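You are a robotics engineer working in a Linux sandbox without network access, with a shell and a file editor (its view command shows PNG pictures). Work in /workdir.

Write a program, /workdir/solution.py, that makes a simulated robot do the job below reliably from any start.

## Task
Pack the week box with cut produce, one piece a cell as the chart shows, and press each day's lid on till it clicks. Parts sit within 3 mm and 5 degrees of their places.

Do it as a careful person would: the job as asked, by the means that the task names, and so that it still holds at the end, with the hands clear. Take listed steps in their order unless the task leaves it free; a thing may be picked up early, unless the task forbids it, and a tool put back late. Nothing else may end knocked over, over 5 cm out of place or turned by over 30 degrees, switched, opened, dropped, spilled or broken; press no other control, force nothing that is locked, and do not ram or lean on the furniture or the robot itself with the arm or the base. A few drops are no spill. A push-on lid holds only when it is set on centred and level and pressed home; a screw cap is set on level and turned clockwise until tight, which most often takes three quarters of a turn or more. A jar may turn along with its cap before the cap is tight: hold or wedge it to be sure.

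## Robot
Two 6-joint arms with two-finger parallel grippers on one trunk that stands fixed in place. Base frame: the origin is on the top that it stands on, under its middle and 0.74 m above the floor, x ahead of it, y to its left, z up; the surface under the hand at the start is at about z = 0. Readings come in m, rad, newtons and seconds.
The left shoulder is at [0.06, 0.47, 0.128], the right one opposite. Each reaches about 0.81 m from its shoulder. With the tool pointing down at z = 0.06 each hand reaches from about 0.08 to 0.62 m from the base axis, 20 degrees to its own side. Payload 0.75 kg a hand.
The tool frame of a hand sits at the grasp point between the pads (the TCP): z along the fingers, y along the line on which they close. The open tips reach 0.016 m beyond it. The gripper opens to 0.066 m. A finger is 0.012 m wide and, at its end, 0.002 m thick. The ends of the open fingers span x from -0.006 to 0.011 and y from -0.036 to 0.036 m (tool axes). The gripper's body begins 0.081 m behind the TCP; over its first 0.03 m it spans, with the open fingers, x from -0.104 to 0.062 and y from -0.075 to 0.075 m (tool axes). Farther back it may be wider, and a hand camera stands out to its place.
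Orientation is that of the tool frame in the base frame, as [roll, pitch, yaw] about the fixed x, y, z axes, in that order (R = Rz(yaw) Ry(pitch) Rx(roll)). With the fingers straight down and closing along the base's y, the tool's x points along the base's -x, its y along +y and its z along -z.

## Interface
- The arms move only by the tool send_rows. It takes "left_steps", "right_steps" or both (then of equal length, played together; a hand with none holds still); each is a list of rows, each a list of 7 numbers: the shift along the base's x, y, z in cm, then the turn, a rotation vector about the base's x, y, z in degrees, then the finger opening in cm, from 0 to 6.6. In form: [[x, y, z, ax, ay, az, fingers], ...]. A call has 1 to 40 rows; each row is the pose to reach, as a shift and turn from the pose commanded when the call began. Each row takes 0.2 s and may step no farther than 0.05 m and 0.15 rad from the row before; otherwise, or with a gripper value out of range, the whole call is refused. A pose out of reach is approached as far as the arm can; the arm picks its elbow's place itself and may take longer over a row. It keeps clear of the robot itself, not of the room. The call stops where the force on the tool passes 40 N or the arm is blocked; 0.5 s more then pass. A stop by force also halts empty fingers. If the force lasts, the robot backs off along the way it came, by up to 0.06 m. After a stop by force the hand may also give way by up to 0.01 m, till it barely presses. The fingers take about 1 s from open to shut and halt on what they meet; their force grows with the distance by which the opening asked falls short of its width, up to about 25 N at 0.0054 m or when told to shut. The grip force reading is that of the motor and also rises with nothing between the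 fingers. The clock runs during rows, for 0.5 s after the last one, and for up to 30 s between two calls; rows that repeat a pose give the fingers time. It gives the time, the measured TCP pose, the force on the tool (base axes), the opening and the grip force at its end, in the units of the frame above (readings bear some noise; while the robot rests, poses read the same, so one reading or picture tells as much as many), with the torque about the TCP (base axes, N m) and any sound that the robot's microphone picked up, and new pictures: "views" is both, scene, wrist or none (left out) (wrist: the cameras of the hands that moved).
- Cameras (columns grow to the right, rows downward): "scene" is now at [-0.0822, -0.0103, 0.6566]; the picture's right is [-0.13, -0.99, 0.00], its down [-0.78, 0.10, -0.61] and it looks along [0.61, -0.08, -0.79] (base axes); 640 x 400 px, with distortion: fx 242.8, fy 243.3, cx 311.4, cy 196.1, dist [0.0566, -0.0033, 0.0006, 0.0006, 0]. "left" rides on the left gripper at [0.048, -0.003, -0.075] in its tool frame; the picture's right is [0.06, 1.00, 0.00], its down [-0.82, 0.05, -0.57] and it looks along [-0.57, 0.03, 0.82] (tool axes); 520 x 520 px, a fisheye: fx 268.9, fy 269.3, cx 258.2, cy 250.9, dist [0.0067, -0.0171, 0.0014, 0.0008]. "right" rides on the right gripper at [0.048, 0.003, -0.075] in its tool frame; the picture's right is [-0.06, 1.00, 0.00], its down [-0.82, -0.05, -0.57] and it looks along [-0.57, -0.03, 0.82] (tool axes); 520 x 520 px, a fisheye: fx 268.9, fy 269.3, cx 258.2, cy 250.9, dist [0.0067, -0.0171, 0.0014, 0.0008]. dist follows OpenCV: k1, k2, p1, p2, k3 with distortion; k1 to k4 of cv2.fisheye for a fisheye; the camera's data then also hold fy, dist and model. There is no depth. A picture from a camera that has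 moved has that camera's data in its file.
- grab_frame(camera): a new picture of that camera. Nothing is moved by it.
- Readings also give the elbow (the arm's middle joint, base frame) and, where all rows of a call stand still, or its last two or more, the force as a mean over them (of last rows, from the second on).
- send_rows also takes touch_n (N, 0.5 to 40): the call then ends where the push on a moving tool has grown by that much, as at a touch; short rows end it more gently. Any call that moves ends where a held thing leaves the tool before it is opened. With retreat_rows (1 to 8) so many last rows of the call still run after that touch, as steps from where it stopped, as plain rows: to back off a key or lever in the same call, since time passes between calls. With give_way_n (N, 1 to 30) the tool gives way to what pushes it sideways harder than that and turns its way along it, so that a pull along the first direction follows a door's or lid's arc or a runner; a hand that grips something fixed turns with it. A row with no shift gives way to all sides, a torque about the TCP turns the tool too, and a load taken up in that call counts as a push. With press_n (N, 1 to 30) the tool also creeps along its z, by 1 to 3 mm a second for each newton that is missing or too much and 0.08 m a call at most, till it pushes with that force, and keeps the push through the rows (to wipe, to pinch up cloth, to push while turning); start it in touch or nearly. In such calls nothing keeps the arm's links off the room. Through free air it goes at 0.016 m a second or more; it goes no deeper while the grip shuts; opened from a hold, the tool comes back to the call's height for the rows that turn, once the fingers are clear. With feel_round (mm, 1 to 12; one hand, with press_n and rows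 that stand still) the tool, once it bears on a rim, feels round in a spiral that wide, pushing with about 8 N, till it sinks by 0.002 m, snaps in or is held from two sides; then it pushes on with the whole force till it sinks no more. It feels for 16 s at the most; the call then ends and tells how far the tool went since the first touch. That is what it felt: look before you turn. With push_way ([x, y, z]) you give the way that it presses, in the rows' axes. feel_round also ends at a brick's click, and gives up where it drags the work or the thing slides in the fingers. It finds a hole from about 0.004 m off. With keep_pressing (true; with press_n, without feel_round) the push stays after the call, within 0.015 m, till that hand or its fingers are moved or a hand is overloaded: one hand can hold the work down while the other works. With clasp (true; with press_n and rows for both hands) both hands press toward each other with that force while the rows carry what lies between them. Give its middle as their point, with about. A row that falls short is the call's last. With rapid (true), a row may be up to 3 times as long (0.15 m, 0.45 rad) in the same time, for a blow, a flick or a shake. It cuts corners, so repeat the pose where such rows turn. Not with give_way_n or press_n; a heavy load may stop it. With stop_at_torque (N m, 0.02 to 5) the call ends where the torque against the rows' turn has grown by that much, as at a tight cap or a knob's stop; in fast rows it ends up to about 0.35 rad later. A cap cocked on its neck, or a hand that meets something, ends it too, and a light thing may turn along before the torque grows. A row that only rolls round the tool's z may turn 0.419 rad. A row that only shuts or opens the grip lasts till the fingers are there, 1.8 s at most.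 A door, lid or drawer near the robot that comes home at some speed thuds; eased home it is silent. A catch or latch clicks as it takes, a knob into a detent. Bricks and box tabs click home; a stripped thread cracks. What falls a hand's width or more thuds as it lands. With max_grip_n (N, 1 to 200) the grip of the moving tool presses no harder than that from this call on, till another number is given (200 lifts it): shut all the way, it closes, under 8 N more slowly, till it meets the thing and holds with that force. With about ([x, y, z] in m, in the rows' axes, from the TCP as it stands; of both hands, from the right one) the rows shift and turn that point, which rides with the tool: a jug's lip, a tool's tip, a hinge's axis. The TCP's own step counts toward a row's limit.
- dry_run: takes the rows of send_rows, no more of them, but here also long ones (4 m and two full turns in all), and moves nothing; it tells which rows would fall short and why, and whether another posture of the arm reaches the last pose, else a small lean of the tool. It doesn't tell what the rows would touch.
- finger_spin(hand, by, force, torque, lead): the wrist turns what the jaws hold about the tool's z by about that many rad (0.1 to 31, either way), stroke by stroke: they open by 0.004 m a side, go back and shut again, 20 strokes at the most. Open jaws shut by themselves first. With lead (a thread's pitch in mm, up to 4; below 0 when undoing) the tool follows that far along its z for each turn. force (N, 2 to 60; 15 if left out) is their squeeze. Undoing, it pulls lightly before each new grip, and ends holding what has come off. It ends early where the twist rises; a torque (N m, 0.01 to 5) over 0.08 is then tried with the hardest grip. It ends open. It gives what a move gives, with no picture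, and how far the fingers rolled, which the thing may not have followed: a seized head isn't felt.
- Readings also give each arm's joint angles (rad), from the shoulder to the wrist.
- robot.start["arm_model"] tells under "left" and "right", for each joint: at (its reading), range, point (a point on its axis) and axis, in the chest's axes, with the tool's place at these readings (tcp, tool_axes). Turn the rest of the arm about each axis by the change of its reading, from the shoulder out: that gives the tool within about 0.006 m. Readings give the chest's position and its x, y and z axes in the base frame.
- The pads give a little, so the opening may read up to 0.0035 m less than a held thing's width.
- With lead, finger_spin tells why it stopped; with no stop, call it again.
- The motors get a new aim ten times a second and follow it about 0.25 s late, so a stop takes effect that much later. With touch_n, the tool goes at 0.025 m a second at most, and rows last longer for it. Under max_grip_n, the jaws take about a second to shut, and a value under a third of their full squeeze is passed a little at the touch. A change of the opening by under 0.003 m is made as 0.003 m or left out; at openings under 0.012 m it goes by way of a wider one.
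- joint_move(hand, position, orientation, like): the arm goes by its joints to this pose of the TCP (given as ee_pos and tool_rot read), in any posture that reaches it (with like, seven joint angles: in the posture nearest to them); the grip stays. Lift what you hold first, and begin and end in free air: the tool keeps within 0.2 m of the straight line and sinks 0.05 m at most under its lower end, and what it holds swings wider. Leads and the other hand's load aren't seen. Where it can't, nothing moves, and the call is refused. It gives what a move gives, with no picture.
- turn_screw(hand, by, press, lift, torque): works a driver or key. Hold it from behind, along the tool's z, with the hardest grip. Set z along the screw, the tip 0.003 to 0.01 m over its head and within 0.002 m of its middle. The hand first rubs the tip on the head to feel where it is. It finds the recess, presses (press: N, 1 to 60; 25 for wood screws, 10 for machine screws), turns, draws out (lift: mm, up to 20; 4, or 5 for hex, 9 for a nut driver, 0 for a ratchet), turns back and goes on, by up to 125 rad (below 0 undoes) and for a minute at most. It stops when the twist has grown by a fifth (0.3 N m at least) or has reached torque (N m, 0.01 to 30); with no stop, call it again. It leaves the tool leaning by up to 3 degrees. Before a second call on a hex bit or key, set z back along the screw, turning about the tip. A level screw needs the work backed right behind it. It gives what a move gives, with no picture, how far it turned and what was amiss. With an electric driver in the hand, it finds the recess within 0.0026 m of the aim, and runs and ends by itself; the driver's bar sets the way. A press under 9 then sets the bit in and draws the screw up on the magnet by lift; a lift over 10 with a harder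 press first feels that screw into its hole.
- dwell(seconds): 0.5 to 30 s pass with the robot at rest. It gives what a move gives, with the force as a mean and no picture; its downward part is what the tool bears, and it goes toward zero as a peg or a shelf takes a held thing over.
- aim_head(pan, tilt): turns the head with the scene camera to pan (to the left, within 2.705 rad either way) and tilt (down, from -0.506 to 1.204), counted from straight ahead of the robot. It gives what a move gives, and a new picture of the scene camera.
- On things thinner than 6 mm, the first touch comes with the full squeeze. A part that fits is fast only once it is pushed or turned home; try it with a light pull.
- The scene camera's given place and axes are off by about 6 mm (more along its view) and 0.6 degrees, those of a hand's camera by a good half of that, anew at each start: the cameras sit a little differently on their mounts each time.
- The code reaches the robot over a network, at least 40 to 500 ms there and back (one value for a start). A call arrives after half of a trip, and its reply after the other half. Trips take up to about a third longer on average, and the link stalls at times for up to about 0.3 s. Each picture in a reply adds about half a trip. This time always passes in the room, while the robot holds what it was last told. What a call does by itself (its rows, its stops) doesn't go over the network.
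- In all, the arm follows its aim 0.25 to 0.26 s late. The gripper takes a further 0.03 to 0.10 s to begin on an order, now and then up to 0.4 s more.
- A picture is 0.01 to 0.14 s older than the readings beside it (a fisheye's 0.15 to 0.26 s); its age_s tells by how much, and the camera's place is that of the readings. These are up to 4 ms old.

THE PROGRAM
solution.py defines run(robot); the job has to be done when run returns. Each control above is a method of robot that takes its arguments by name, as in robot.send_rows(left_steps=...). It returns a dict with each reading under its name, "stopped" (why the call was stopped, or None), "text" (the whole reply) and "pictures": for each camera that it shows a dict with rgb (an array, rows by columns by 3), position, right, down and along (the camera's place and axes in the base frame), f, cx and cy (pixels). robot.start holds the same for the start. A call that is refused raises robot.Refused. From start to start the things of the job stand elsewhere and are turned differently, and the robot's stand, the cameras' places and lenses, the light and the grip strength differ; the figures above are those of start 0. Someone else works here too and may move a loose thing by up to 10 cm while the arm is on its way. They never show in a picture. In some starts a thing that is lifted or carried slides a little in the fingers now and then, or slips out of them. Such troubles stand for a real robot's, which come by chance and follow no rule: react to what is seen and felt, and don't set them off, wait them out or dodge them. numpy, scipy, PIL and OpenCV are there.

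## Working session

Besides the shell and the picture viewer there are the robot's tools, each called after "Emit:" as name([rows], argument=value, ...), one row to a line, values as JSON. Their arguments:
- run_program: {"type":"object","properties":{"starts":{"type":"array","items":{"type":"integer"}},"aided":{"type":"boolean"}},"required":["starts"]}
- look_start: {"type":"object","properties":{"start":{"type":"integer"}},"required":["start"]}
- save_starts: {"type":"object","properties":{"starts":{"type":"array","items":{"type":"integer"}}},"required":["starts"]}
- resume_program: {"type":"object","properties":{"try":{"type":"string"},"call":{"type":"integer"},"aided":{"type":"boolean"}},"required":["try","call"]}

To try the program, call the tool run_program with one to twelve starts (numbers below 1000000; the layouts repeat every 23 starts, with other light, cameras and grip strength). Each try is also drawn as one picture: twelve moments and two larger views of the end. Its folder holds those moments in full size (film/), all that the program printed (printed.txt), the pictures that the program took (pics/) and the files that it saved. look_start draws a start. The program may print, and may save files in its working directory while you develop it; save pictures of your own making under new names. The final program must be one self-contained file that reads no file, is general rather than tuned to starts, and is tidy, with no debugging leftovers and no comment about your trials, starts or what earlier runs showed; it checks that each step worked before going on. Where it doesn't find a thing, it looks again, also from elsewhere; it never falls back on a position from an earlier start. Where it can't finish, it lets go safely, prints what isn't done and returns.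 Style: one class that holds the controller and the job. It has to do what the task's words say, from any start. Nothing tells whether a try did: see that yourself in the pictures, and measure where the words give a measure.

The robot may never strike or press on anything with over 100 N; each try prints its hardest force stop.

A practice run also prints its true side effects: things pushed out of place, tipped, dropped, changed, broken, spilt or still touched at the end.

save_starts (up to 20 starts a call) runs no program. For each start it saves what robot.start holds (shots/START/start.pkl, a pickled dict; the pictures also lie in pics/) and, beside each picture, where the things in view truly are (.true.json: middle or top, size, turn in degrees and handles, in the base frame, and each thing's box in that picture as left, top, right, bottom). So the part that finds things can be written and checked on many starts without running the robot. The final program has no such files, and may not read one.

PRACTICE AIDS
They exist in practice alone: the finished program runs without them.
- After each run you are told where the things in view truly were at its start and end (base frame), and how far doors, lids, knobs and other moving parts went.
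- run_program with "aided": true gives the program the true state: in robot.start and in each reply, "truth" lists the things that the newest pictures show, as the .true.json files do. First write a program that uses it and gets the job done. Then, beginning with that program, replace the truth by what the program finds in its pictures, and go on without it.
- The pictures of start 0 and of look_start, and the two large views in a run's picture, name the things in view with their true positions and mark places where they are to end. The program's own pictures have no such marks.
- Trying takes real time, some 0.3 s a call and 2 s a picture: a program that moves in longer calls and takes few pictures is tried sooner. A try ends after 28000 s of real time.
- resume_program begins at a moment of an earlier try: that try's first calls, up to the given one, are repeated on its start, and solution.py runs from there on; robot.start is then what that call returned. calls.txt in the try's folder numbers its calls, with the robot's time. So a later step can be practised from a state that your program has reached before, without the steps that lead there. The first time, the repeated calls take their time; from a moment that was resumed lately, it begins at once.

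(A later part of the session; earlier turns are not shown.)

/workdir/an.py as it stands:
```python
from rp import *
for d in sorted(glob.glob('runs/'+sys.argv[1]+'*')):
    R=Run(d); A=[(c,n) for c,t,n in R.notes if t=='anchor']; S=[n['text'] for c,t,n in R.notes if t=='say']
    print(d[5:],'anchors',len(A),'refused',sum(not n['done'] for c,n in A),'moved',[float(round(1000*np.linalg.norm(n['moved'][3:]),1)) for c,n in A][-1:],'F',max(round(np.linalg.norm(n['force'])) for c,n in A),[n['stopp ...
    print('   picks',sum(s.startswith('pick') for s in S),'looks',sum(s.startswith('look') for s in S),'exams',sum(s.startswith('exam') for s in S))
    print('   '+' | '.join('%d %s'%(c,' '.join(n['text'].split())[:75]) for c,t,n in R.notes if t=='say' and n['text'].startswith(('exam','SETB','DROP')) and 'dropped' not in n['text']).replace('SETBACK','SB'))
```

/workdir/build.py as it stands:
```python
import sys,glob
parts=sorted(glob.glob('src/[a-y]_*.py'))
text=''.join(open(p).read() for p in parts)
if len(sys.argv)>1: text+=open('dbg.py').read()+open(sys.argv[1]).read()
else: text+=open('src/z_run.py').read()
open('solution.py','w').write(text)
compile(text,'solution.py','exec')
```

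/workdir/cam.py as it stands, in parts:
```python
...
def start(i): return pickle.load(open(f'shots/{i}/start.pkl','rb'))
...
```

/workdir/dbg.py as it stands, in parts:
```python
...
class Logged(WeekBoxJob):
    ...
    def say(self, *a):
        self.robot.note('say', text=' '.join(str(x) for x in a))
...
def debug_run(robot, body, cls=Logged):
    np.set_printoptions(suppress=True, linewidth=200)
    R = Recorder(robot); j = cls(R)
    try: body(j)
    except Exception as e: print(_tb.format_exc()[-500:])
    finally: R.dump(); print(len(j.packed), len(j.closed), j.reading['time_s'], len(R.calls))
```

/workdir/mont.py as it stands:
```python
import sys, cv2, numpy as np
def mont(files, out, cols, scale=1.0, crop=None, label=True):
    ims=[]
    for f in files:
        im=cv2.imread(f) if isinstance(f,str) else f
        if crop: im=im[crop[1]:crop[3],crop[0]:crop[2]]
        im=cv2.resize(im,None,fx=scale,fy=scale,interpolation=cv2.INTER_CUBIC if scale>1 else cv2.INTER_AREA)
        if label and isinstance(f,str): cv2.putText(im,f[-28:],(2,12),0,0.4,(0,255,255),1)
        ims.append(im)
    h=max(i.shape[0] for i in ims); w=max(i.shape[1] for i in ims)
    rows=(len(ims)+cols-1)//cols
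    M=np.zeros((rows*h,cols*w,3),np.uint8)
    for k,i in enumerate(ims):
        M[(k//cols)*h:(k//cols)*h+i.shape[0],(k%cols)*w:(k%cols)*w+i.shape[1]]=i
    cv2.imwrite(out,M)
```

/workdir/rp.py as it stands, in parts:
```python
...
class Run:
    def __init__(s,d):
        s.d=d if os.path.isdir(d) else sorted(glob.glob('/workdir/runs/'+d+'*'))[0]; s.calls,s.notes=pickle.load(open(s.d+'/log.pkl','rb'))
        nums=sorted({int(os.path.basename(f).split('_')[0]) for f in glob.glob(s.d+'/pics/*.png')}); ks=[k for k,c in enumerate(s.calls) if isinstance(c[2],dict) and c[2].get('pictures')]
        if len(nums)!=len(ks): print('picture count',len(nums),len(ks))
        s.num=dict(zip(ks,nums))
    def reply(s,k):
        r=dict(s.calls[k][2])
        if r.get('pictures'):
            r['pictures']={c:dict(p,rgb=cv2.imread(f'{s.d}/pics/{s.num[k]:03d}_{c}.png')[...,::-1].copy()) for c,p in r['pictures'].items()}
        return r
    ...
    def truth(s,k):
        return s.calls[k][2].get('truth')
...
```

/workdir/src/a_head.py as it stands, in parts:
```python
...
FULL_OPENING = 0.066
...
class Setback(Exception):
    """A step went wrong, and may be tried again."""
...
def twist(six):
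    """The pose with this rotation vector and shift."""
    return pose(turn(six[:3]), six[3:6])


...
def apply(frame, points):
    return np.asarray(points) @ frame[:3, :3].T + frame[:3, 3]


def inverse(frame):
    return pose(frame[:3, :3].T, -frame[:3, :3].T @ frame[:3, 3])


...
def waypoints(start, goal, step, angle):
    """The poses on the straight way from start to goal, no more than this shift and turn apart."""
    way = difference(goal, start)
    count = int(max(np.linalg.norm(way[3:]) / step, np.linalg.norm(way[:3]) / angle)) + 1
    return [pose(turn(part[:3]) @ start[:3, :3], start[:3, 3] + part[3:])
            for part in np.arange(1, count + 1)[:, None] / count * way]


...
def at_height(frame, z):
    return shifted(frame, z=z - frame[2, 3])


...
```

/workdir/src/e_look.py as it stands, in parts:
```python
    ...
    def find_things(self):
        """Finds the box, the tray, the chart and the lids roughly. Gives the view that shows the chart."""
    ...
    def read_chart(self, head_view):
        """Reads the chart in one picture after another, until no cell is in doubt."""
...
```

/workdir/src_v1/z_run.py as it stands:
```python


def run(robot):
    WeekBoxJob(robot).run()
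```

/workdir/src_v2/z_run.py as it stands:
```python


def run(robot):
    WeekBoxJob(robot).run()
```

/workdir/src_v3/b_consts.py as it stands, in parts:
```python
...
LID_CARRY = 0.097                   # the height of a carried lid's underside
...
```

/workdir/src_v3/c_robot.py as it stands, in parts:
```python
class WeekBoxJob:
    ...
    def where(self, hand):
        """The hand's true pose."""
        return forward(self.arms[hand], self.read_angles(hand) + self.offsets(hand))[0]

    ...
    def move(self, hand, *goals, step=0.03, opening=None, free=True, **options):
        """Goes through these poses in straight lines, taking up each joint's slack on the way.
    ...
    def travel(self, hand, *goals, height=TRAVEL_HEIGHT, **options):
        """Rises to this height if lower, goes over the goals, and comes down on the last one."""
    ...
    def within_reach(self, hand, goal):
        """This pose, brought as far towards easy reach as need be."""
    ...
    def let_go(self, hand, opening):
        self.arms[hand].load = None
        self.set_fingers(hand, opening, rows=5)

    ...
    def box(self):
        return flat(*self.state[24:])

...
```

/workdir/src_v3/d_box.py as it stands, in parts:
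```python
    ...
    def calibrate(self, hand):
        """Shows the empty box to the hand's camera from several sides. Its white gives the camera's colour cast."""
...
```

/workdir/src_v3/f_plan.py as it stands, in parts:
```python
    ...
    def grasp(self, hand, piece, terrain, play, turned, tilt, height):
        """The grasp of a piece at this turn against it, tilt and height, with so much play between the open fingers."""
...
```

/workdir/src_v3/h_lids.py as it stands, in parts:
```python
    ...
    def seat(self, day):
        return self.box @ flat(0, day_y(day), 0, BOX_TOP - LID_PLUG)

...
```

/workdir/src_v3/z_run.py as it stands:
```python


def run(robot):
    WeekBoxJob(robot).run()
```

Emit:
run_program(starts=[64,66,139,95,129,75], aided=true)

```text
start 64: the program ran to its end; ended at 1237 s after 540 calls; force stops 0; side effects: none; picture: runs/033_start64/film.png
truly, at the start (base frame, m): week box middle [0.339, -0.142, 0.03], turned -90.0 degrees; kale floret middle [0.464, 0.254, 0.023], turned -81.0 degrees; cucumber round middle [0.399, 0.251, 0.024], turned -65.0 degrees; apple wedge middle [0.207, 0.238, 0.018], turned -64.0 degrees; carrot stub middle [0.336, 0.244, 0.019], turned -86.0 degrees; apple wedge middle [0.212, 0.165, 0.018], turned -104.0 degrees; pineapple cube middle [0.273, 0.24, 0.025], turned -86.0 degrees; pineapple cube middle [0.277, 0.169, 0.025], turned -62.0 degrees; kale floret middle [0.469, 0.183, 0.023], turned -87.0 degrees; cucumber round middle [0.405, 0.179, 0.024], turned -100.0 degrees; apple wedge middle [0.219, 0.094, 0.018], turned -105.0 degrees; carrot stub middle [0.34, 0.174, 0.019], turned -107.0 degrees; kale floret middle [0.473, 0.11, 0.023], turned -104.0 degrees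; cucumber round middle [0.408, 0.106, 0.024], turned -66.0 degrees; pineapple cube middle [0.28, 0.1, 0.025], turned -101.0 degrees; carrot stub middle [0.345, 0.104, 0.019], turned -66.0 degrees
truly, at the end (base frame, m): week box middle [0.34, -0.142, 0.03], turned -90.0 degrees; kale floret middle [0.291, -0.205, 0.023], turned -142.0 degrees; cucumber round middle [0.41, -0.274, 0.024], turned -168.0 degrees; carrot stub middle [0.292, -0.273, 0.019], turned 179.0 degrees; pineapple cube middle [0.411, -0.144, 0.025], turned 88.0 degrees; cucumber round middle [0.29, -0.141, 0.024], turned 168.0 degrees; apple wedge middle [0.294, -0.001, 0.018], turned -38.0 degrees; kale floret middle [0.413, -0.012, 0.023], turned -53.0 degrees; pineapple cube middle [0.292, -0.077, 0.025], turned 180.0 degrees; carrot stub middle [0.412, -0.076, 0.019], turned -90.0 degrees; monday lid middle [0.352, -0.01, 0.069], turned -90.0 degrees; tuesday lid middle [0.351, -0.076, 0.069], turned -90.0 degrees; wednesday lid middle [0.351, -0.142, 0.069], turned -90.0 degrees; thursday lid middle [0.35, -0.208, 0.069], turned -90.0 degrees; friday lid middle [0.35, -0.274, 0.069], turned -90.0 degrees; wheat tier middle [0.304, 0.421, 0.021], turned -70.0 degrees
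The box is packed and all its lids are on.
15 5 1236.6 541

start 66: the program ran to its end; ended at 1323 s after 550 calls; force stops 0; side effects: none; picture: runs/033_start66/film.png
truly, at the start (base frame, m): week box middle [0.32, -0.158, 0.03], turned -96.0 degrees; kale floret middle [0.411, 0.256, 0.023], turned -83.0 degrees; cucumber round middle [0.345, 0.254, 0.024], turned -67.0 degrees; apple wedge middle [0.153, 0.248, 0.018], turned -66.0 degrees; carrot stub middle [0.282, 0.25, 0.019], turned -88.0 degrees; apple wedge middle [0.156, 0.175, 0.018], turned -106.0 degrees; pineapple cube middle [0.219, 0.247, 0.025], turned -88.0 degrees; pineapple cube middle [0.221, 0.176, 0.025], turned -64.0 degrees; kale floret middle [0.413, 0.185, 0.023], turned -89.0 degrees; cucumber round middle [0.349, 0.182, 0.024], turned -101.0 degrees; apple wedge middle [0.161, 0.104, 0.018], turned -107.0 degrees; carrot stub middle [0.284, 0.18, 0.019], turned -109.0 degrees; kale floret middle [0.415, 0.111, 0.023], turned -106.0 degrees; cucumber round middle [0.35, 0.11, 0.024], turned -68.0 degrees; pineapple cube middle [0.221, 0.108, 0.025], turned -103.0 degrees; carrot stub middle [0.287, 0.109, 0.019], turned -68.0 degrees
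truly, at the end (base frame, m): week box middle [0.32, -0.157, 0.03], turned -96.0 degrees; kale floret middle [0.266, -0.215, 0.023], turned -153.0 degrees; cucumber round middle [0.38, -0.296, 0.024], turned -161.0 degrees; carrot stub middle [0.255, -0.282, 0.019], turned -96.0 degrees; pineapple cube middle [0.394, -0.163, 0.025], turned 174.0 degrees; cucumber round middle [0.272, -0.153, 0.024], turned 177.0 degrees; apple wedge middle [0.288, -0.014, 0.018], turned -38.0 degrees; kale floret middle [0.408, -0.035, 0.023], turned -59.0 degrees; pineapple cube middle [0.278, -0.085, 0.025], turned 174.0 degrees; carrot stub middle [0.401, -0.097, 0.019], turned -95.0 degrees; monday lid middle [0.345, -0.027, 0.069], turned 84.0 degrees; tuesday lid middle [0.338, -0.092, 0.069], turned 84.0 degrees; wednesday lid middle [0.331, -0.158, 0.069], turned -96.0 degrees; thursday lid middle [0.324, -0.224, 0.069], turned -96.0 degrees; friday lid middle [0.317, -0.289, 0.069], turned -96.0 degrees; wheat tier middle [0.304, 0.421, 0.021], turned -70.0 degrees
The box is packed and all its lids are on.
15 5 1322.6 551

start 139: the program ran to its end; ended at 1274 s after 551 calls; force stops 0; side effects: none; picture: runs/033_start139/film.png
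truly, at the start (base frame, m): week box middle [0.323, -0.142, 0.03], turned -98.0 degrees; kale floret middle [0.472, 0.252, 0.023], turned -85.0 degrees; cucumber round middle [0.407, 0.252, 0.024], turned -69.0 degrees; apple wedge middle [0.215, 0.252, 0.018], turned -68.0 degrees; carrot stub middle [0.344, 0.25, 0.019], turned -89.0 degrees; apple wedge middle [0.215, 0.179, 0.018], turned -108.0 degrees; pineapple cube middle [0.281, 0.249, 0.025], turned -89.0 degrees; pineapple cube middle [0.281, 0.178, 0.025], turned -66.0 degrees; kale floret middle [0.473, 0.18, 0.023], turned -91.0 degrees; cucumber round middle [0.409, 0.18, 0.024], turned -103.0 degrees; apple wedge middle [0.218, 0.107, 0.018], turned -109.0 degrees; carrot stub middle [0.343, 0.18, 0.019], turned -111.0 degrees; kale floret middle [0.472, 0.107, 0.023], turned -108.0 degrees; cucumber round middle [0.407, 0.108, 0.024], turned -70.0 degrees; pineapple cube middle [0.278, 0.11, 0.025], turned -105.0 degrees; carrot stub middle [0.344, 0.109, 0.019], turned -70.0 degrees
truly, at the end (base frame, m): week box middle [0.322, -0.141, 0.03], turned -97.0 degrees; kale floret middle [0.267, -0.197, 0.023], turned -141.0 degrees; cucumber round middle [0.378, -0.279, 0.024], turned -130.0 degrees; carrot stub middle [0.254, -0.266, 0.019], turned -98.0 degrees; pineapple cube middle [0.393, -0.157, 0.025], turned 175.0 degrees; cucumber round middle [0.27, -0.14, 0.024], turned -148.0 degrees; pineapple cube middle [0.281, -0.07, 0.025], turned 173.0 degrees; carrot stub middle [0.401, -0.084, 0.019], turned -98.0 degrees; monday lid middle [0.35, -0.011, 0.069], turned -97.0 degrees; tuesday lid middle [0.341, -0.077, 0.069], turned 83.0 degrees; wednesday lid middle [0.332, -0.142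, 0.069], turned -97.0 degrees; thursday lid middle [0.324, -0.208, 0.069], turned 83.0 degrees; friday lid middle [0.315, -0.273, 0.069], turned -97.0 degrees; wheat tier middle [0.304, 0.421, 0.021], turned -70.0 degrees; siphon cap middle [0.43, 0.375, 0.013], turned 90.0 degrees; shallow foil pan middle [0.345, 0.179, 0.011], turned -90.0 degrees
The box is packed and all its lids are on.
15 5 1273.7 552

start 95: the program ran to its end; ended at 1361 s after 625 calls; force stops 0; side effects: none; picture: runs/033_start95/film.png
truly, at the start (base frame, m): week box middle [0.329, -0.162, 0.03], turned -89.0 degrees; kale floret middle [0.5, 0.261, 0.023], turned -84.0 degrees; cucumber round middle [0.435, 0.26, 0.024], turned -67.0 degrees; apple wedge middle [0.243, 0.256, 0.018], turned -66.0 degrees; carrot stub middle [0.372, 0.256, 0.019], turned -88.0 degrees; apple wedge middle [0.245, 0.183, 0.018], turned -107.0 degrees; pineapple cube middle [0.309, 0.254, 0.025], turned -88.0 degrees; pineapple cube middle [0.31, 0.183, 0.025], turned -65.0 degrees; kale floret middle [0.502, 0.19, 0.023], turned -90.0 degrees; cucumber round middle [0.438, 0.188, 0.024], turned -102.0 degrees; apple wedge middle [0.249, 0.111, 0.018], turned -107.0 degrees; carrot stub middle [0.373, 0.186, 0.019], turned -110.0 degrees; kale floret middle [0.503, 0.116, 0.023], turned -106.0 degrees; cucumber round middle [0.438, 0.115, 0.024], turned -69.0 degrees; pineapple cube middle [0.309, 0.115, 0.025], turned -104.0 degrees; carrot stub middle [0.375, 0.116, 0.019], turned -69.0 degrees
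truly, at the end (base frame, m): week box middle [0.329, -0.161, 0.03], turned -89.0 degrees; kale floret middle [0.282, -0.228, 0.023], turned -140.0 degrees; cucumber round middle [0.402, -0.293, 0.024], turned -157.0 degrees; carrot stub middle [0.283, -0.293, 0.019], turned 179.0 degrees; pineapple cube middle [0.401, -0.16, 0.025], turned 90.0 degrees; cucumber round middle [0.277, -0.166, 0.024], turned 160.0 degrees; apple wedge middle [0.281, -0.025, 0.018], turned -54.0 degrees; kale floret middle [0.406, -0.033, 0.023], turned -51.0 degrees; pineapple cube middle [0.283, -0.097, 0.025], turned -179.0 degrees; monday lid middle [0.339, -0.029, 0.069], turned -89.0 degrees; tuesday lid middle [0.34, -0.095, 0.069], turned 91.0 degrees; wednesday lid middle [0.34, -0.161, 0.069], turned -89.0 degrees; thursday lid middle [0.341, -0.227, 0.069], turned -89.0 degrees; friday lid middle [0.342, -0.293, 0.069], turned -89.0 degrees; wheat tier middle [0.304, 0.421, 0.021], turned -70.0 degrees; siphon cap middle [0.43, 0.375, 0.013], turned 90.0 degrees
The box is packed and all its lids are on.
15 5 1360.6 626

start 129: the program ran to its end; ended at 1208 s after 571 calls; force stops 0; side effects: none; picture: runs/033_start129/film.png
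truly, at the start (base frame, m): week box middle [0.292, -0.148, 0.03], turned -81.0 degrees; kale floret middle [0.484, 0.261, 0.023], turned -82.0 degrees; cucumber round middle [0.419, 0.258, 0.024], turned -66.0 degrees; apple wedge middle [0.227, 0.248, 0.018], turned -65.0 degrees; carrot stub middle [0.356, 0.252, 0.019], turned -87.0 degrees; apple wedge middle [0.231, 0.175, 0.018], turned -105.0 degrees; pineapple cube middle [0.293, 0.248, 0.025], turned -87.0 degrees; pineapple cube middle [0.296, 0.177, 0.025], turned -63.0 degrees; kale floret middle [0.488, 0.189, 0.023], turned -88.0 degrees; cucumber round middle [0.424, 0.186, 0.024], turned -100.0 degrees; apple wedge middle [0.237, 0.103, 0.018], turned -106.0 degrees; carrot stub middle [0.359, 0.182, 0.019], turned -108.0 degrees; kale floret middle [0.491, 0.116, 0.023], turned -105.0 degrees; cucumber round middle [0.426, 0.113, 0.024], turned -67.0 degrees; pineapple cube middle [0.298, 0.109, 0.025], turned -102.0 degrees; carrot stub middle [0.363, 0.112, 0.019], turned -67.0 degrees
truly, at the end (base frame, m): week box middle [0.292, -0.146, 0.03], turned -81.0 degrees; kale floret middle [0.257, -0.217, 0.023], turned -130.0 degrees; cucumber round middle [0.384, -0.263, 0.024], turned -114.0 degrees; carrot stub middle [0.265, -0.284, 0.019], turned -171.0 degrees; pineapple cube middle [0.359, -0.137, 0.025], turned 96.0 degrees; cucumber round middle [0.244, -0.153, 0.024], turned -145.0 degrees; kale floret middle [0.343, -0.004, 0.023], turned -80.0 degrees; pineapple cube middle [0.234, -0.087, 0.025], turned -174.0 degrees; carrot stub middle [0.353, -0.071, 0.019], turned -80.0 degrees; monday lid middle [0.282, -0.014, 0.069], turned -81.0 degrees; tuesday lid middle [0.293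, -0.079, 0.069], turned 99.0 degrees; wednesday lid middle [0.303, -0.145, 0.069], turned -81.0 degrees; thursday lid middle [0.314, -0.21, 0.069], turned -81.0 degrees; friday lid middle [0.325, -0.275, 0.069], turned -81.0 degrees; wheat tier middle [0.304, 0.421, 0.021], turned -70.0 degrees; siphon cap middle [0.43, 0.375, 0.013], turned 90.0 degrees
The box is packed and all its lids are on.
15 5 1208.3 572

start 75: the program ran to its end; ended at 1325 s after 592 calls; force stops 0; side effects: none; picture: runs/033_start75/film.png
truly, at the start (base frame, m): week box middle [0.343, -0.161, 0.03], turned -92.0 degrees; kale floret middle [0.51, 0.247, 0.023], turned -85.0 degrees; cucumber round middle [0.445, 0.248, 0.024], turned -69.0 degrees; apple wedge middle [0.253, 0.248, 0.018], turned -68.0 degrees; carrot stub middle [0.381, 0.246, 0.019], turned -89.0 degrees; apple wedge middle [0.253, 0.174, 0.018], turned -108.0 degrees; pineapple cube middle [0.319, 0.245, 0.025], turned -89.0 degrees; pineapple cube middle [0.318, 0.174, 0.025], turned -66.0 degrees; kale floret middle [0.51, 0.176, 0.023], turned -91.0 degrees; cucumber round middle [0.446, 0.176, 0.024], turned -103.0 degrees; apple wedge middle [0.255, 0.103, 0.018], turned -109.0 degrees; carrot stub middle [0.381, 0.175, 0.019], turned -111.0 degrees; kale floret middle [0.51, 0.102, 0.023], turned -108.0 degrees; cucumber round middle [0.445, 0.103, 0.024], turned -70.0 degrees; pineapple cube middle [0.316, 0.105, 0.025], turned -105.0 degrees; carrot stub middle [0.382, 0.105, 0.019], turned -70.0 degrees
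truly, at the end (base frame, m): week box middle [0.344, -0.16, 0.03], turned -92.0 degrees; kale floret middle [0.294, -0.223, 0.023], turned -141.0 degrees; cucumber round middle [0.414, -0.293, 0.024], turned -136.0 degrees; carrot stub middle [0.292, -0.295, 0.019], turned 175.0 degrees; pineapple cube middle [0.416, -0.161, 0.025], turned 87.0 degrees; cucumber round middle [0.296, -0.155, 0.024], turned -149.0 degrees; kale floret middle [0.422, -0.033, 0.023], turned -50.0 degrees; pineapple cube middle [0.298, -0.09, 0.025], turned 176.0 degrees; monday lid middle [0.36, -0.028, 0.069], turned -92.0 degrees; tuesday lid middle [0.358, -0.094, 0.069], turned 88.0 degrees; wednesday lid middle [0.355, -0.16, 0.069], turned -92.0 degrees; thursday lid middle [0.353, -0.226, 0.069], turned -92.0 degrees; friday lid middle [0.35, -0.292, 0.069], turned -92.0 degrees; wheat tier middle [0.304, 0.421, 0.021], turned -70.0 degrees; siphon cap middle [0.43, 0.375, 0.013], turned 90.0 degrees; drip dish middle [0.304, 0.6, 0.02], turned -90.0 degrees
Setback: stopped in row 5 (right hand): the held thing left the tool.
The box is packed and all its lids are on.
15 5 1325.1 593
```

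```bash
cd /workdir; python3 ck.py 033 | cut -c1-250; python3 an.py 033 | cut -c1-300; cat lg.py; python3 lg.py 028_start68 590 615 | cut -c1-220
```

```text
033_start129 t1208 calls 572 picks 24 minpres [0.44, 0.64] bad [] high [] lids 5 [] snaps 5
033_start139 t1274 calls 552 picks 24 minpres [0.6, 0.66] bad [] high [] lids 5 [] snaps 5
033_start64 t1237 calls 541 picks 25 minpres [0.37, 0.51] bad [] high [] lids 5 [] snaps 5
033_start66 t1323 calls 551 picks 24 minpres [0.67, 0.72] bad [] high [((2, 1), ('kale', 0.054))] lids 5 [] snaps 5
033_start75 t1325 calls 593 picks 26 minpres [0.71, 0.73] bad [] high [] lids 5 [] snaps 5
      379 stopped in row 5 (right hand): the held thing left the tool
033_start95 t1361 calls 626 picks 25 minpres [0.41, 0.42] bad [] high [] lids 5 [] snaps 5
033_start129 anchors 7 refused 0 moved [2.6] F 16 []
   picks 24 looks 24 exams 0
   
033_start139 anchors 9 refused 0 moved [1.5] F 14 []
   picks 24 looks 24 exams 0
   
033_start64 anchors 3 refused 0 moved [0.3] F 8 []
   picks 25 looks 25 exams 0
   
033_start66 anchors 3 refused 0 moved [0.1] F 10 []
   picks 24 looks 24 exams 0
   
033_start75 anchors 17 refused 0 moved [3.4] F 16 []
   picks 26 looks 26 exams 1
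   379 SB stopped in row 5 (right hand): the held thing left the tool | 390 exam carrot 3 0.86 [0.254 0.098 0.004] > 3 0.79 z4 true 2 t14
033_start95 anchors 8 refused 0 moved [0.5] F 10 []
   picks 25 looks 24 exams 3
   42 exam carrot 3 0.71 [0.372 0.185 0.004] > 3 0.60 z4 true 1 t0 | 48 exam pineapple 8 0.70 [0.31 0.182 0.004] > 8 0.62 z4 true 1 t0 | 396 exam carrot 3 0.67 [0.371 0.254 0.004] > 3 0.63 z4 true 1 t0
import pickle,sys,glob,numpy as np
d=glob.glob('runs/'+sys.argv[1]+'*')[0] if not sys.argv[1].startswith('runs') else sys.argv[1]
d='runs/'+sys.argv[1] if glob.glob('runs/'+sys.argv[1]) else d
calls,notes=pickle.load(open(d+'/log.pkl','rb')); a=int(sys.argv[2]) if len(sys.argv)>2 else 0; b=int(sys.argv[3]) if len(sys.argv)>3 else 10**6
full=len(sys.argv)>4
for k,(n,kw,r) in enumerate(calls):
    if not a<=k<=b: continue
    if full and 'time_s' in r and n!='grab_frame':
        h='left' if 'left_steps' in kw else 'right'
        print(k,n,h[0],len(kw.get(h+'_steps',[])),{x:y for x,y in kw.items() if 'steps' not in x} or '','t%.1f'%r['time_s'],r[h+'_ee_pos'],'w%.1f g%.1f'%(r[h+'_grip_width']*1000,r[h+'_grip_force']),r[h+'_contact_force'],r.get('stopped') or '',r.get('heard') or '')
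    elif r.get('stopped'): print(k,'STOP',r['stopped'][:70])
    elif r.get('heard'): print(k,'HEARD',r['heard'])
    for c,t,x in notes:
        if c==k and t=='say': print(k,'  ',x['text'])
        if c==k and t=='fit' and full: print(k,'   fit %.2f n%d s%.0f'%(x['share'],x['in_view'],x['surprise']))
595    spot 4 [   4.    0. 3084.  -18.  -10.   -0.]
597    spot 4 [ 3.  1. -2. -1. -0. -0.]
599    spot 4 [-1. -0.  1. -0. -0.  0.]
603    SETBACK the fingers didn't get down round the handle of Friday's lid
607    spot 4 [   0.   -1. 1514.   -1.   -1.   -1.]
609    spot 4 [-1.  1. -3.  1.  1.  1.]
611    spot 4 [ 3.  1. -0.  1.  1. -0.]
613    spot 4 [-1. -0.  1. -1. -1. -0.]
```

```bash
cd /workdir; python3 lg.py 028_start68 596 618 f | cut -c1-230; python3 - <<'E'
from rp import *
R=Run('028_start68')
print([(c,round(n['left']*1000,1)) for c,t,n in R.notes if t=='lower'][-8:])
for k in (595,599,607,613):
    print(k,R.num[k],[(t['name'],t['centre'],t['yaw']) for t in R.truth(k) if 'friday' in t['name'] or 'week box' in t['name']])
mont([R.reply(k)['pictures']['right']['rgb'][...,::-1] for k in (595,599,613)],'v/a.png',3,0.8)
E
```

```text
596 send_rows r 24  t1315.6 [0.5108, -0.1038, 0.0878] w66.1 g0.1 [-4.3, -4.5, -1.2]  
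597    spot 4 [ 3.  1. -2. -1. -0. -0.]
598 send_rows r 5  t1317.8 [0.512, -0.0987, 0.052] w30.1 g0.0 [-5.5, -2.4, -1.6]  
599    spot 4 [-1. -0.  1. -0. -0.  0.]
600 send_rows r 4  t1319.9 [0.5089, -0.0971, 0.0468] w30.1 g0.1 [-1.5, -1.2, -2.1]  
601 send_rows r 4  t1321.6 [0.5105, -0.0961, 0.0489] w30.1 g0.0 [3.8, 2.2, -1.4]  
602 send_rows r 4  t1323.0 [0.5101, -0.0962, 0.0498] w30.1 g0.1 [10.0, 6.9, -0.1]  
603 send_rows r 7 {'touch_n': 15} t1325.8 [0.5093, -0.0902, 0.0347] w30.1 g0.0 [3.9, 1.5, 0.0]  
603    SETBACK the fingers didn't get down round the handle of Friday's lid
604 send_rows r 9  t1328.2 [0.5086, -0.1028, 0.121] w30.1 g0.1 [2.2, 2.1, -2.0]  
605 send_rows r 13  t1331.5 [0.4553, -0.1334, 0.2232] w66.1 g0.1 [2.2, 2.1, 3.1]  
606    fit 0.91 n486 s3
607    spot 4 [   0.   -1. 1514.   -1.   -1.   -1.]
608 send_rows r 13  t1335.9 [0.5076, -0.1146, 0.1369] w66.1 g0.0 [-4.3, -2.0, -1.5]  
609    spot 4 [-1.  1. -3.  1.  1.  1.]
610 send_rows r 5  t1338.1 [0.5098, -0.1046, 0.0882] w66.1 g0.0 [3.5, 2.3, 0.7]  
611    spot 4 [ 3.  1. -0.  1.  1. -0.]
612 send_rows r 5  t1340.2 [0.5112, -0.0954, 0.051] w29.7 g0.0 [7.9, 5.3, -0.6]  
613    spot 4 [-1. -0.  1. -1. -1. -0.]
614 send_rows r 8 {'touch_n': 15} t1343.8 [0.5097, -0.0929, 0.0282] w29.7 g0.1 [4.4, 2.2, -0.4]  
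615 send_rows r 8 {'max_grip_n': 25} t1346.6 [0.5106, -0.0923, 0.0282] w10.9 g21.4 [6.2, 3.7, 0.2]  
616 send_rows r 10  t1349.3 [0.5078, -0.1101, 0.1204] w10.9 g20.8 [3.2, 3.2, -0.8]  
617 send_rows r 19  t1353.8 [0.338, -0.2684, 0.1365] w10.9 g21.2 [-1.8, -1.8, -3.3]  
618    fit 0.91 n342 s1
618    aim 4 True [  1.3  -3.5   2.2   2.1   2.  -53.3] slid [ 1. -3.  1.  1. -0. -1.]
[(476, np.float64(2.2)), (486, np.float64(-0.2)), (497, np.float64(1.0)), (520, np.float64(0.2)), (545, np.float64(0.5)), (577, np.float64(1.6)), (603, np.float64(7.2)), (614, np.float64(1.1))]
595 652 [('week box', [0.308, -0.144, 0.03], -79.0)]
599 657 [('week box', [0.308, -0.144, 0.03], -79.0)]
607 665 [('week box', [0.308, -0.144, 0.03], -79.0)]
613 671 [('week box', [0.308, -0.144, 0.03], -79.0)]
```

View /workdir/v/a.png

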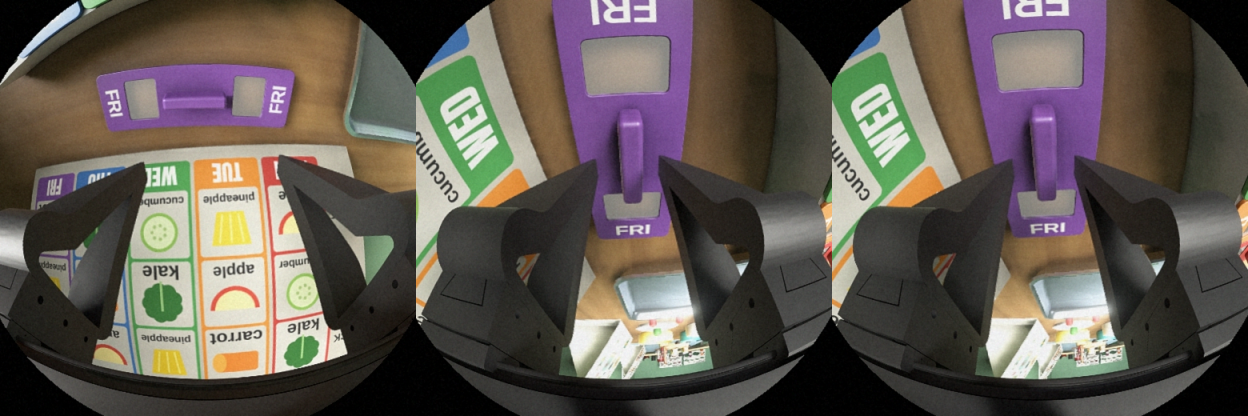

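```bash
cd /workdir; for f in e9 e10 e11 e12; do echo "== $f"; head -c 1500 $f.py; done; echo; sed -n 1,25p t71.py; grep -h "left the tool" runs/0{21,28,33}*/printed.txt | sort | uniq -c; head -3 runs/033_start64/calls.txt
```

```text
== e9
def run(robot):
    import re
    j=WeekBoxJob(robot); arm=j.arms['right']; out=[]
    j.park('right')
    cur=arm.command
    rs=np.arange(0.21,0.06,-0.004)
    for roll in (-110,-90,-70,0,70,90,110):
      for lean in (0,5,10,15,20,25,30):
        line=[]
        for z in (0.005,0.015,0.035,0.06):
            rows=[]
            for r in rs:
                g=pose(position=(0.06+r,-0.47,z))@pose(turn([0,rad(lean),0]))@hand_pose((0,0,0),rad(roll),0)@pose(position=-FINGERTIP)
                st=difference(g,cur); rows.append(np.r_[100*st[3:],np.degrees(st[:3]),3.0].tolist())
            x=robot.dry_run(right_steps=rows)
            m=re.search(r'short: row (\d+)',x['text'])
            line.append(round(1000*rs[int(m.group(1))-1]) if m else 0)
        out.append((roll,lean,line))
    _pickle.dump(out,open('dry.pkl','wb'))
== e10
def run(robot):
    def body(j):
        j.prepare(); h='left'
        P=np.array([p.frame[:3,3] for p in j.pieces])
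        G=apply(j.tray,plane_points((-.1,.1,-.06,.06),.004,TRAY_FLOOR).reshape(-1,3)); G=G[G[:,0]<.33]
        g=G[np.argmax(np.linalg.norm(G[:,None]-P,axis=2).min(1))]
        goal=hand_pose(g,j.bearing(h,g)[0]); key=round(j.box[1,3],2); mode=MODES[np.argmin([abs(j.box[0,3]-x)+abs(j.box[1,3]-y) for x,y in BOXES])]
        j.travel(h,shifted(goal,z=.06),opening=0.004)
        F=lambda: j.reading[h+'_contact_force']
        def show(t): print(t,(1000*(j.where(h)[:3,3]-g)).round(1),F())
        if mode=='touch':
            send=j.send
            for tn in (8,12,16,20):
                j.move(h,shifted(goal,z=.06)); j.settle(h,shifted(goal,z=.06))
                j.send=lambda hand,c: send(hand,c,touch_n=tn)
                try: j.move(h,shifted(goal,z=.01),step=.008,free=False); show('free %d'%tn)
                except Setback as s: show('false stop %d'%tn)
                try: j.move(h,shifted(goal,z=-.03),step=.008,free=False); show('no stop')
                except Setback as s: show('stop'); print(j.reading['stopped'][:110])
                j.send=send
        elif mode=='ram':
            try: j.move(h,shifted(goal,z=-.05),step=.008,free=False)
            except Setback as s: print(j.reading['stopped'][:110])
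        else:
            j.move(h,goal,step=.008,free=False)
            while F()[2]<mode:
                j.send(h,[shifted(j.arms[h].command,z=== e11
def run(robot):
    def body(j):
        hv=j.find_things(); mode=MODES[np.argmin([abs(j.box[0,3]-x)+abs(j.box[1,3]-y) for x,y in BOXES])]
        j.calibrate('right')
        if mode=='lid':
            j.read_chart(hv); j.lost_at=j.box[:3,3]; j.persist(4,j.close,3); h='right'
            goal=j.seat(3)@hand_pose((0,0,0.028),0); j.travel(h,shifted(goal,z=.03),opening=0.004)
            try: j.move(h,shifted(goal,z=-.04),step=.008,free=False)
            except Setback as s: print(s)
            j.move(h,shifted(goal,z=.1)); return
        j.read_chart(hv); j.calibrate('left'); j.survey_tray()
        P=np.array([p.frame[:3,3] for p in j.pieces])
        for h in ('left','right'):
            j.make_way_for(h)
            G=apply(j.tray,plane_points((-.12,.1,-.06,.06),.004,TRAY_FLOOR).reshape(-1,3)); G=G[np.linalg.norm(G[:,None]-P,axis=2).min(1)>.043]
            g=min(G,key=lambda g:j.bearing(h,g)[1]); goal=j.within_reach(h,hand_pose(g,j.bearing(h,g)[0],rad(10*(h=='right')))); print(h,j.bearing(h,g),distance(goal,pose(position=g)))
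            top=shifted(goal,z=.05); j.travel(h,top,opening=0.004); j.settle(h,top); arm=j.arms[h]; C=arm.command.copy()
            def probe(tag):
                out=[]
                for k in range(2):
                    j.send(h,[shifted(C,z=.03)]*3+[C]*3); out.append(j.read_pose(h)@pose(position=-FINGERTIP))
                print(tag,(1000*difference(out[1],C)).round(1)); return out[1]
            for tn in (8,14):
                m0=probe== e12
import builtins
class Clumsy(Logged):
    drops=0
    def pick(self, grasp):
        super().pick(grasp)
        if not hasattr(self,'rng'): self.rng=np.random.default_rng(int(1e5*abs(self.robot.start['left_ee_pos'][1]))+SEED); self.dropped=[]
        hand=grasp.hand
        if self.drops<7 and self.rng.random()<.3:
            self.drops+=1; here=self.where(hand); u=self.rng.random(); what='tray'
            if u<TABLE_SHARE:
                x=self.rng.uniform(-.17,.02); to=apply(self.box,[x,self.rng.uniform(.1,.17) if x<-.14 else BOX_OUTLINE[3]+.03,0]); what='table'
                to=self.within_reach(hand,hand_pose((*to[:2],here[2,3]),self.bearing(hand,to)[0]+self.rng.uniform(-.8,.8),grasp.tilt)); self.move(hand,to); self.lost_at=to[:3,3]
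            else:
                try: self.move(hand,self.within_reach(hand,here@twist(np.r_[self.rng.uniform(-.45,.45,2),0,0,0,0])),free=False)
                except Setback: pass
            self.say('DROP',what,grasp.piece.kind,self.where(hand)[:3,3].round(3)); self.let_go(hand,FULL_OPENING); raise Setback('dropped')
    def close_full_days(self): pass
SEED=1; TABLE_SHARE=.3
def run(robot):
    def body(j):
        j.run(); j.robot.grab_frame(camera='scene')
    p=builtins.print; globals()['print']=lambda *a: None if str(a[0]).startswith(('Setback','Not done')) else p(*a)
    debug_run(robot,body,Clumsy)

from rp import *
def restore(R,k):
    c,n=[(c,n) for c,t,n in R.notes if t=='state' and c<=k][-1]; j=R.job(k)
    for a in ('packed','closed','tray','card','lids','chart','lost_at','right_edge','phantoms','failed','arms'): setattr(j,a,n[a])
    j.pieces=[SimpleNamespace(shape=SHAPES[i],kind=SHAPES[i].kind,frame=f,score=s) for i,f,s in n['pieces']]
    return j
if __name__=='__main__':
  R=Run(sys.argv[1]); k=int(sys.argv[2]); j=restore(R,k); sh=SHAPES[int(sys.argv[3])]; x,y,yaw=map(float,sys.argv[4:7])
  p=SimpleNamespace(shape=sh,kind=sh.kind,frame=flat(x,y,rad(yaw)),score=1)
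  print(apply(inverse(j.box),p.frame[:3,3]),apply(inverse(j.tray),p.frame[:3,3]),np.degrees(yaw_of(j.box)))
  T=j.terrain(p)
  for h in HANDS:
    for g in sorted(j.grasps(h,p),key=lambda g:g.cost)[:5]:
        P=apply(g.goal,gripper_points(g.opening)); cells=np.int32((P[:,:2]-TABLE[::2])/TERRAIN_STEP+.5); f,l=(np.maximum(t[tuple(cells.T)]-np.maximum(P[:,2],.006),0) for t in T)
        print(h,'%.1f h%.0f t%.0f o%.0f firm %.4f loose %.4f sum %.3f'%(g.cost,np.degrees(wrap(yaw_of(g.goal)+np.pi)),np.degrees(g.tilt),g.opening*1000,f.max(),l.max(),l.sum()),gripper_points(g.opening)[f.argmax()])
      1 Setback: stopped in row 5 (left hand): the held thing left the tool.
      1 Setback: stopped in row 5 (right hand): the held thing left the tool.
      1 Setback: stopped in row 6 (left hand): the held thing left the tool.
      1 Setback: stopped in row 7 (left hand): the held thing left the tool.
      1 Setback: stopped in row 7 (right hand): the held thing left the tool.
      1 Setback: stopped in row 8 (left hand): the held thing left the tool.
      2 Setback: stopped in row 9 (left hand): the held thing left the tool.
1 0.9 s joint_move
2 1.8 s joint_move
3 4.8 s send_rows
```

```bash
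cd /workdir; cat > e13.py <<'E'
import builtins
class Clumsy(Logged):
    def press_lid(self, grasp):
        if not hasattr(self,'rng'): self.rng=np.random.default_rng(int(1e5*abs(self.robot.start['left_ee_pos'][1]))+SEED); self.dropped=set()
        if grasp.day not in self.dropped:
            self.dropped.add(grasp.day); hand='right'; here=self.where(hand)
            u=0 if self.rng.random()<.4 else self.rng.uniform(0.1,1)
            to=self.within_reach(hand, at_height(self.seat(grasp.day), LID_CARRY + 0.015) @ grasp.grip)
            W=waypoints(here,to,.002,.02)
            if u: self.travel(hand,W[int(u*(len(W)-1))],height=LID_CARRY)
            try: self.move(hand,self.within_reach(hand,self.where(hand)@twist(np.r_[self.rng.uniform(-.15,.15,2),0,0,0,0])),free=False)
            except Setback: pass
            self.say('DROP',grasp.day,'%.2f'%u,apply(inverse(self.box),self.where(hand)[:3,3]).round(3)); self.let_go(hand,FULL_OPENING); raise Setback('dropped')
        super().press_lid(grasp)
    def pack(self):
        hv=self.find_things(); self.calibrate('right'); self.read_chart(hv); self.lost_at=self.box[:3,3]; self.packed=set(self.chart)
SEED=1
def run(robot):
    def body(j):
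        j.run(); j.robot.grab_frame(camera='scene')
    p=builtins.print; globals()['print']=lambda *a: None if str(a[0]).startswith(('Setback',)) else p(*a)
    debug_run(robot,body,Clumsy)
E
python3 build.py e13.py
```

```text
(no output)
```

Emit:
run_program(starts=[70,71,72,73], aided=true)

```text
start 70: the program ran to its end; ended at 452 s after 255 calls; force stops 0; side effects: none; picture: runs/034_start70/film.png
truly, at the start (base frame, m): week box middle [0.323, -0.142, 0.03], turned -97.0 degrees; kale floret middle [0.472, 0.252, 0.023], turned -85.0 degrees; cucumber round middle [0.407, 0.252, 0.024], turned -69.0 degrees; apple wedge middle [0.215, 0.252, 0.018], turned -68.0 degrees; carrot stub middle [0.344, 0.25, 0.019], turned -89.0 degrees; apple wedge middle [0.215, 0.179, 0.018], turned -108.0 degrees; pineapple cube middle [0.281, 0.249, 0.025], turned -89.0 degrees; pineapple cube middle [0.281, 0.178, 0.025], turned -66.0 degrees; kale floret middle [0.473, 0.181, 0.023], turned -91.0 degrees; cucumber round middle [0.409, 0.18, 0.024], turned -103.0 degrees; apple wedge middle [0.218, 0.107, 0.018], turned -109.0 degrees; carrot stub middle [0.343, 0.18, 0.019], turned -111.0 degrees; kale floret middle [0.472, 0.107, 0.023], turned -108.0 degrees; cucumber round middle [0.407, 0.108, 0.024], turned -70.0 degrees; pineapple cube middle [0.278, 0.11, 0.025], turned -105.0 degrees; carrot stub middle [0.344, 0.109, 0.019], turned -70.0 degrees
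truly, at the end (base frame, m): week box middle [0.324, -0.141, 0.03], turned -97.0 degrees; kale floret middle [0.472, 0.252, 0.023], turned -85.0 degrees; cucumber round middle [0.407, 0.252, 0.024], turned -69.0 degrees; apple wedge middle [0.215, 0.252, 0.018], turned -68.0 degrees; carrot stub middle [0.344, 0.25, 0.019], turned -89.0 degrees; apple wedge middle [0.215, 0.179, 0.018], turned -108.0 degrees; pineapple cube middle [0.281, 0.249, 0.025], turned -89.0 degrees; pineapple cube middle [0.281, 0.178, 0.025], turned -66.0 degrees; kale floret middle [0.473, 0.181, 0.023], turned -91.0 degrees; cucumber round middle [0.409, 0.18, 0.024], turned -103.0 degrees; apple wedge middle [0.218, 0.107, 0.018], turned -109.0 degrees; carrot stub middle [0.343, 0.18, 0.019], turned -111.0 degrees; kale floret middle [0.472, 0.107, 0.023], turned -108.0 degrees; cucumber round middle [0.407, 0.108, 0.024], turned -70.0 degrees; pineapple cube middle [0.278, 0.11, 0.025], turned -105.0 degrees; carrot stub middle [0.344, 0.109, 0.019], turned -70.0 degrees
The box is packed and all its lids are on.
15 5 451.3 256

start 71: the program ran to its end; ended at 375 s after 216 calls; force stops 0; side effects: none; picture: runs/034_start71/film.png
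truly, at the start (base frame, m): week box middle [0.248, -0.162, 0.03], turned -86.0 degrees; kale floret middle [0.486, 0.229, 0.023], turned -86.0 degrees; cucumber round middle [0.421, 0.23, 0.024], turned -70.0 degrees; apple wedge middle [0.229, 0.235, 0.018], turned -69.0 degrees; carrot stub middle [0.357, 0.23, 0.019], turned -91.0 degrees; apple wedge middle [0.227, 0.161, 0.018], turned -109.0 degrees; pineapple cube middle [0.295, 0.23, 0.025], turned -91.0 degrees; pineapple cube middle [0.292, 0.159, 0.025], turned -67.0 degrees; kale floret middle [0.484, 0.157, 0.023], turned -92.0 degrees; cucumber round middle [0.421, 0.158, 0.024], turned -105.0 degrees; apple wedge middle [0.228, 0.09, 0.018], turned -110.0 degrees; carrot stub middle [0.355, 0.159, 0.019], turned -112.0 degrees; kale floret middle [0.482, 0.083, 0.023], turned -109.0 degrees; cucumber round middle [0.417, 0.086, 0.024], turned -71.0 degrees; pineapple cube middle [0.289, 0.091, 0.025], turned -106.0 degrees; carrot stub middle [0.354, 0.089, 0.019], turned -71.0 degrees
truly, at the end (base frame, m): week box middle [0.249, -0.161, 0.03], turned -86.0 degrees; kale floret middle [0.486, 0.229, 0.023], turned -86.0 degrees; cucumber round middle [0.421, 0.23, 0.024], turned -70.0 degrees; apple wedge middle [0.229, 0.235, 0.018], turned -69.0 degrees; carrot stub middle [0.357, 0.23, 0.019], turned -91.0 degrees; apple wedge middle [0.227, 0.161, 0.018], turned -109.0 degrees; pineapple cube middle [0.295, 0.23, 0.025], turned -91.0 degrees; pineapple cube middle [0.292, 0.159, 0.025], turned -67.0 degrees; kale floret middle [0.484, 0.157, 0.023], turned -92.0 degrees; cucumber round middle [0.421, 0.158, 0.024], turned -105.0 degrees; apple wedge middle [0.228, 0.09, 0.018],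 turned -110.0 degrees; carrot stub middle [0.355, 0.159, 0.019], turned -112.0 degrees; kale floret middle [0.482, 0.083, 0.023], turned -109.0 degrees; cucumber round middle [0.417, 0.086, 0.024], turned -71.0 degrees; pineapple cube middle [0.289, 0.091, 0.025], turned -106.0 degrees; carrot stub middle [0.354, 0.089, 0.019], turned -71.0 degrees
The box is packed and all its lids are on.
15 5 375.0 217

start 72: the program ran to its end; ended at 376 s after 211 calls; force stops 0; side effects: none; picture: runs/034_start72/film.png
truly, at the start (base frame, m): week box middle [0.328, -0.162, 0.03], turned -89.0 degrees; kale floret middle [0.5, 0.261, 0.023], turned -84.0 degrees; cucumber round middle [0.435, 0.26, 0.024], turned -67.0 degrees; apple wedge middle [0.243, 0.256, 0.018], turned -66.0 degrees; carrot stub middle [0.372, 0.256, 0.019], turned -88.0 degrees; apple wedge middle [0.245, 0.183, 0.018], turned -107.0 degrees; pineapple cube middle [0.309, 0.254, 0.025], turned -88.0 degrees; pineapple cube middle [0.31, 0.183, 0.025], turned -65.0 degrees; kale floret middle [0.502, 0.189, 0.023], turned -90.0 degrees; cucumber round middle [0.438, 0.188, 0.024], turned -102.0 degrees; apple wedge middle [0.249, 0.111, 0.018], turned -107.0 degrees; carrot stub middle [0.373, 0.186, 0.019], turned -110.0 degrees; kale floret middle [0.503, 0.116, 0.023], turned -106.0 degrees; cucumber round middle [0.438, 0.115, 0.024], turned -69.0 degrees; pineapple cube middle [0.309, 0.115, 0.025], turned -104.0 degrees; carrot stub middle [0.375, 0.115, 0.019], turned -69.0 degrees
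truly, at the end (base frame, m): week box middle [0.329, -0.162, 0.03], turned -89.0 degrees; kale floret middle [0.5, 0.261, 0.023], turned -84.0 degrees; cucumber round middle [0.435, 0.26, 0.024], turned -67.0 degrees; apple wedge middle [0.243, 0.256, 0.018], turned -66.0 degrees; carrot stub middle [0.372, 0.256, 0.019], turned -88.0 degrees; apple wedge middle [0.245, 0.183, 0.018], turned -107.0 degrees; pineapple cube middle [0.309, 0.254, 0.025], turned -88.0 degrees; pineapple cube middle [0.31, 0.183, 0.025], turned -65.0 degrees; kale floret middle [0.502, 0.189, 0.023], turned -90.0 degrees; cucumber round middle [0.438, 0.188, 0.024], turned -102.0 degrees; apple wedge middle [0.249, 0.111, 0.018], turned -107.0 degrees; carrot stub middle [0.373, 0.186, 0.019], turned -110.0 degrees; kale floret middle [0.503, 0.116, 0.023], turned -106.0 degrees; cucumber round middle [0.438, 0.115, 0.024], turned -69.0 degrees; pineapple cube middle [0.309, 0.115, 0.025], turned -104.0 degrees; carrot stub middle [0.375, 0.115, 0.019], turned -69.0 degrees
The box is packed and all its lids are on.
15 5 376.1 212

start 73: the program ran to its end; ended at 420 s after 211 calls; force stops 0; side effects: none; picture: runs/034_start73/film.png
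truly, at the start (base frame, m): week box middle [0.284, -0.165, 0.03], turned -93.0 degrees; kale floret middle [0.495, 0.252, 0.023], turned -82.0 degrees; cucumber round middle [0.43, 0.25, 0.024], turned -66.0 degrees; apple wedge middle [0.238, 0.24, 0.018], turned -65.0 degrees; carrot stub middle [0.367, 0.244, 0.019], turned -87.0 degrees; apple wedge middle [0.242, 0.166, 0.018], turned -105.0 degrees; pineapple cube middle [0.304, 0.24, 0.025], turned -86.0 degrees; pineapple cube middle [0.307, 0.169, 0.025], turned -63.0 degrees; kale floret middle [0.499, 0.181, 0.023], turned -88.0 degrees; cucumber round middle [0.435, 0.177, 0.024], turned -100.0 degrees; apple wedge middle [0.248, 0.095, 0.018], turned -106.0 degrees; carrot stub middle [0.37, 0.174, 0.019], turned -108.0 degrees; kale floret middle [0.502, 0.108, 0.023], turned -105.0 degrees; cucumber round middle [0.437, 0.105, 0.024], turned -67.0 degrees; pineapple cube middle [0.309, 0.1, 0.025], turned -102.0 degrees; carrot stub middle [0.374, 0.103, 0.019], turned -67.0 degrees
truly, at the end (base frame, m): week box middle [0.285, -0.164, 0.03], turned -93.0 degrees; kale floret middle [0.495, 0.252, 0.023], turned -82.0 degrees; cucumber round middle [0.43, 0.25, 0.024], turned -66.0 degrees; apple wedge middle [0.238, 0.24, 0.018], turned -65.0 degrees; carrot stub middle [0.367, 0.244, 0.019], turned -87.0 degrees; apple wedge middle [0.242, 0.166, 0.018], turned -105.0 degrees; pineapple cube middle [0.304, 0.24, 0.025], turned -86.0 degrees; pineapple cube middle [0.307, 0.169, 0.025], turned -63.0 degrees; kale floret middle [0.499, 0.181, 0.023], turned -88.0 degrees; cucumber round middle [0.435, 0.177, 0.024], turned -100.0 degrees; apple wedge middle [0.248, 0.095, 0.018], turned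 -106.0 degrees; carrot stub middle [0.37, 0.174, 0.019], turned -108.0 degrees; kale floret middle [0.502, 0.108, 0.023], turned -105.0 degrees; cucumber round middle [0.437, 0.105, 0.024], turned -67.0 degrees; pineapple cube middle [0.309, 0.1, 0.025], turned -102.0 degrees; carrot stub middle [0.374, 0.103, 0.019], turned -67.0 degrees
The box is packed and all its lids are on.
15 5 419.4 212
```

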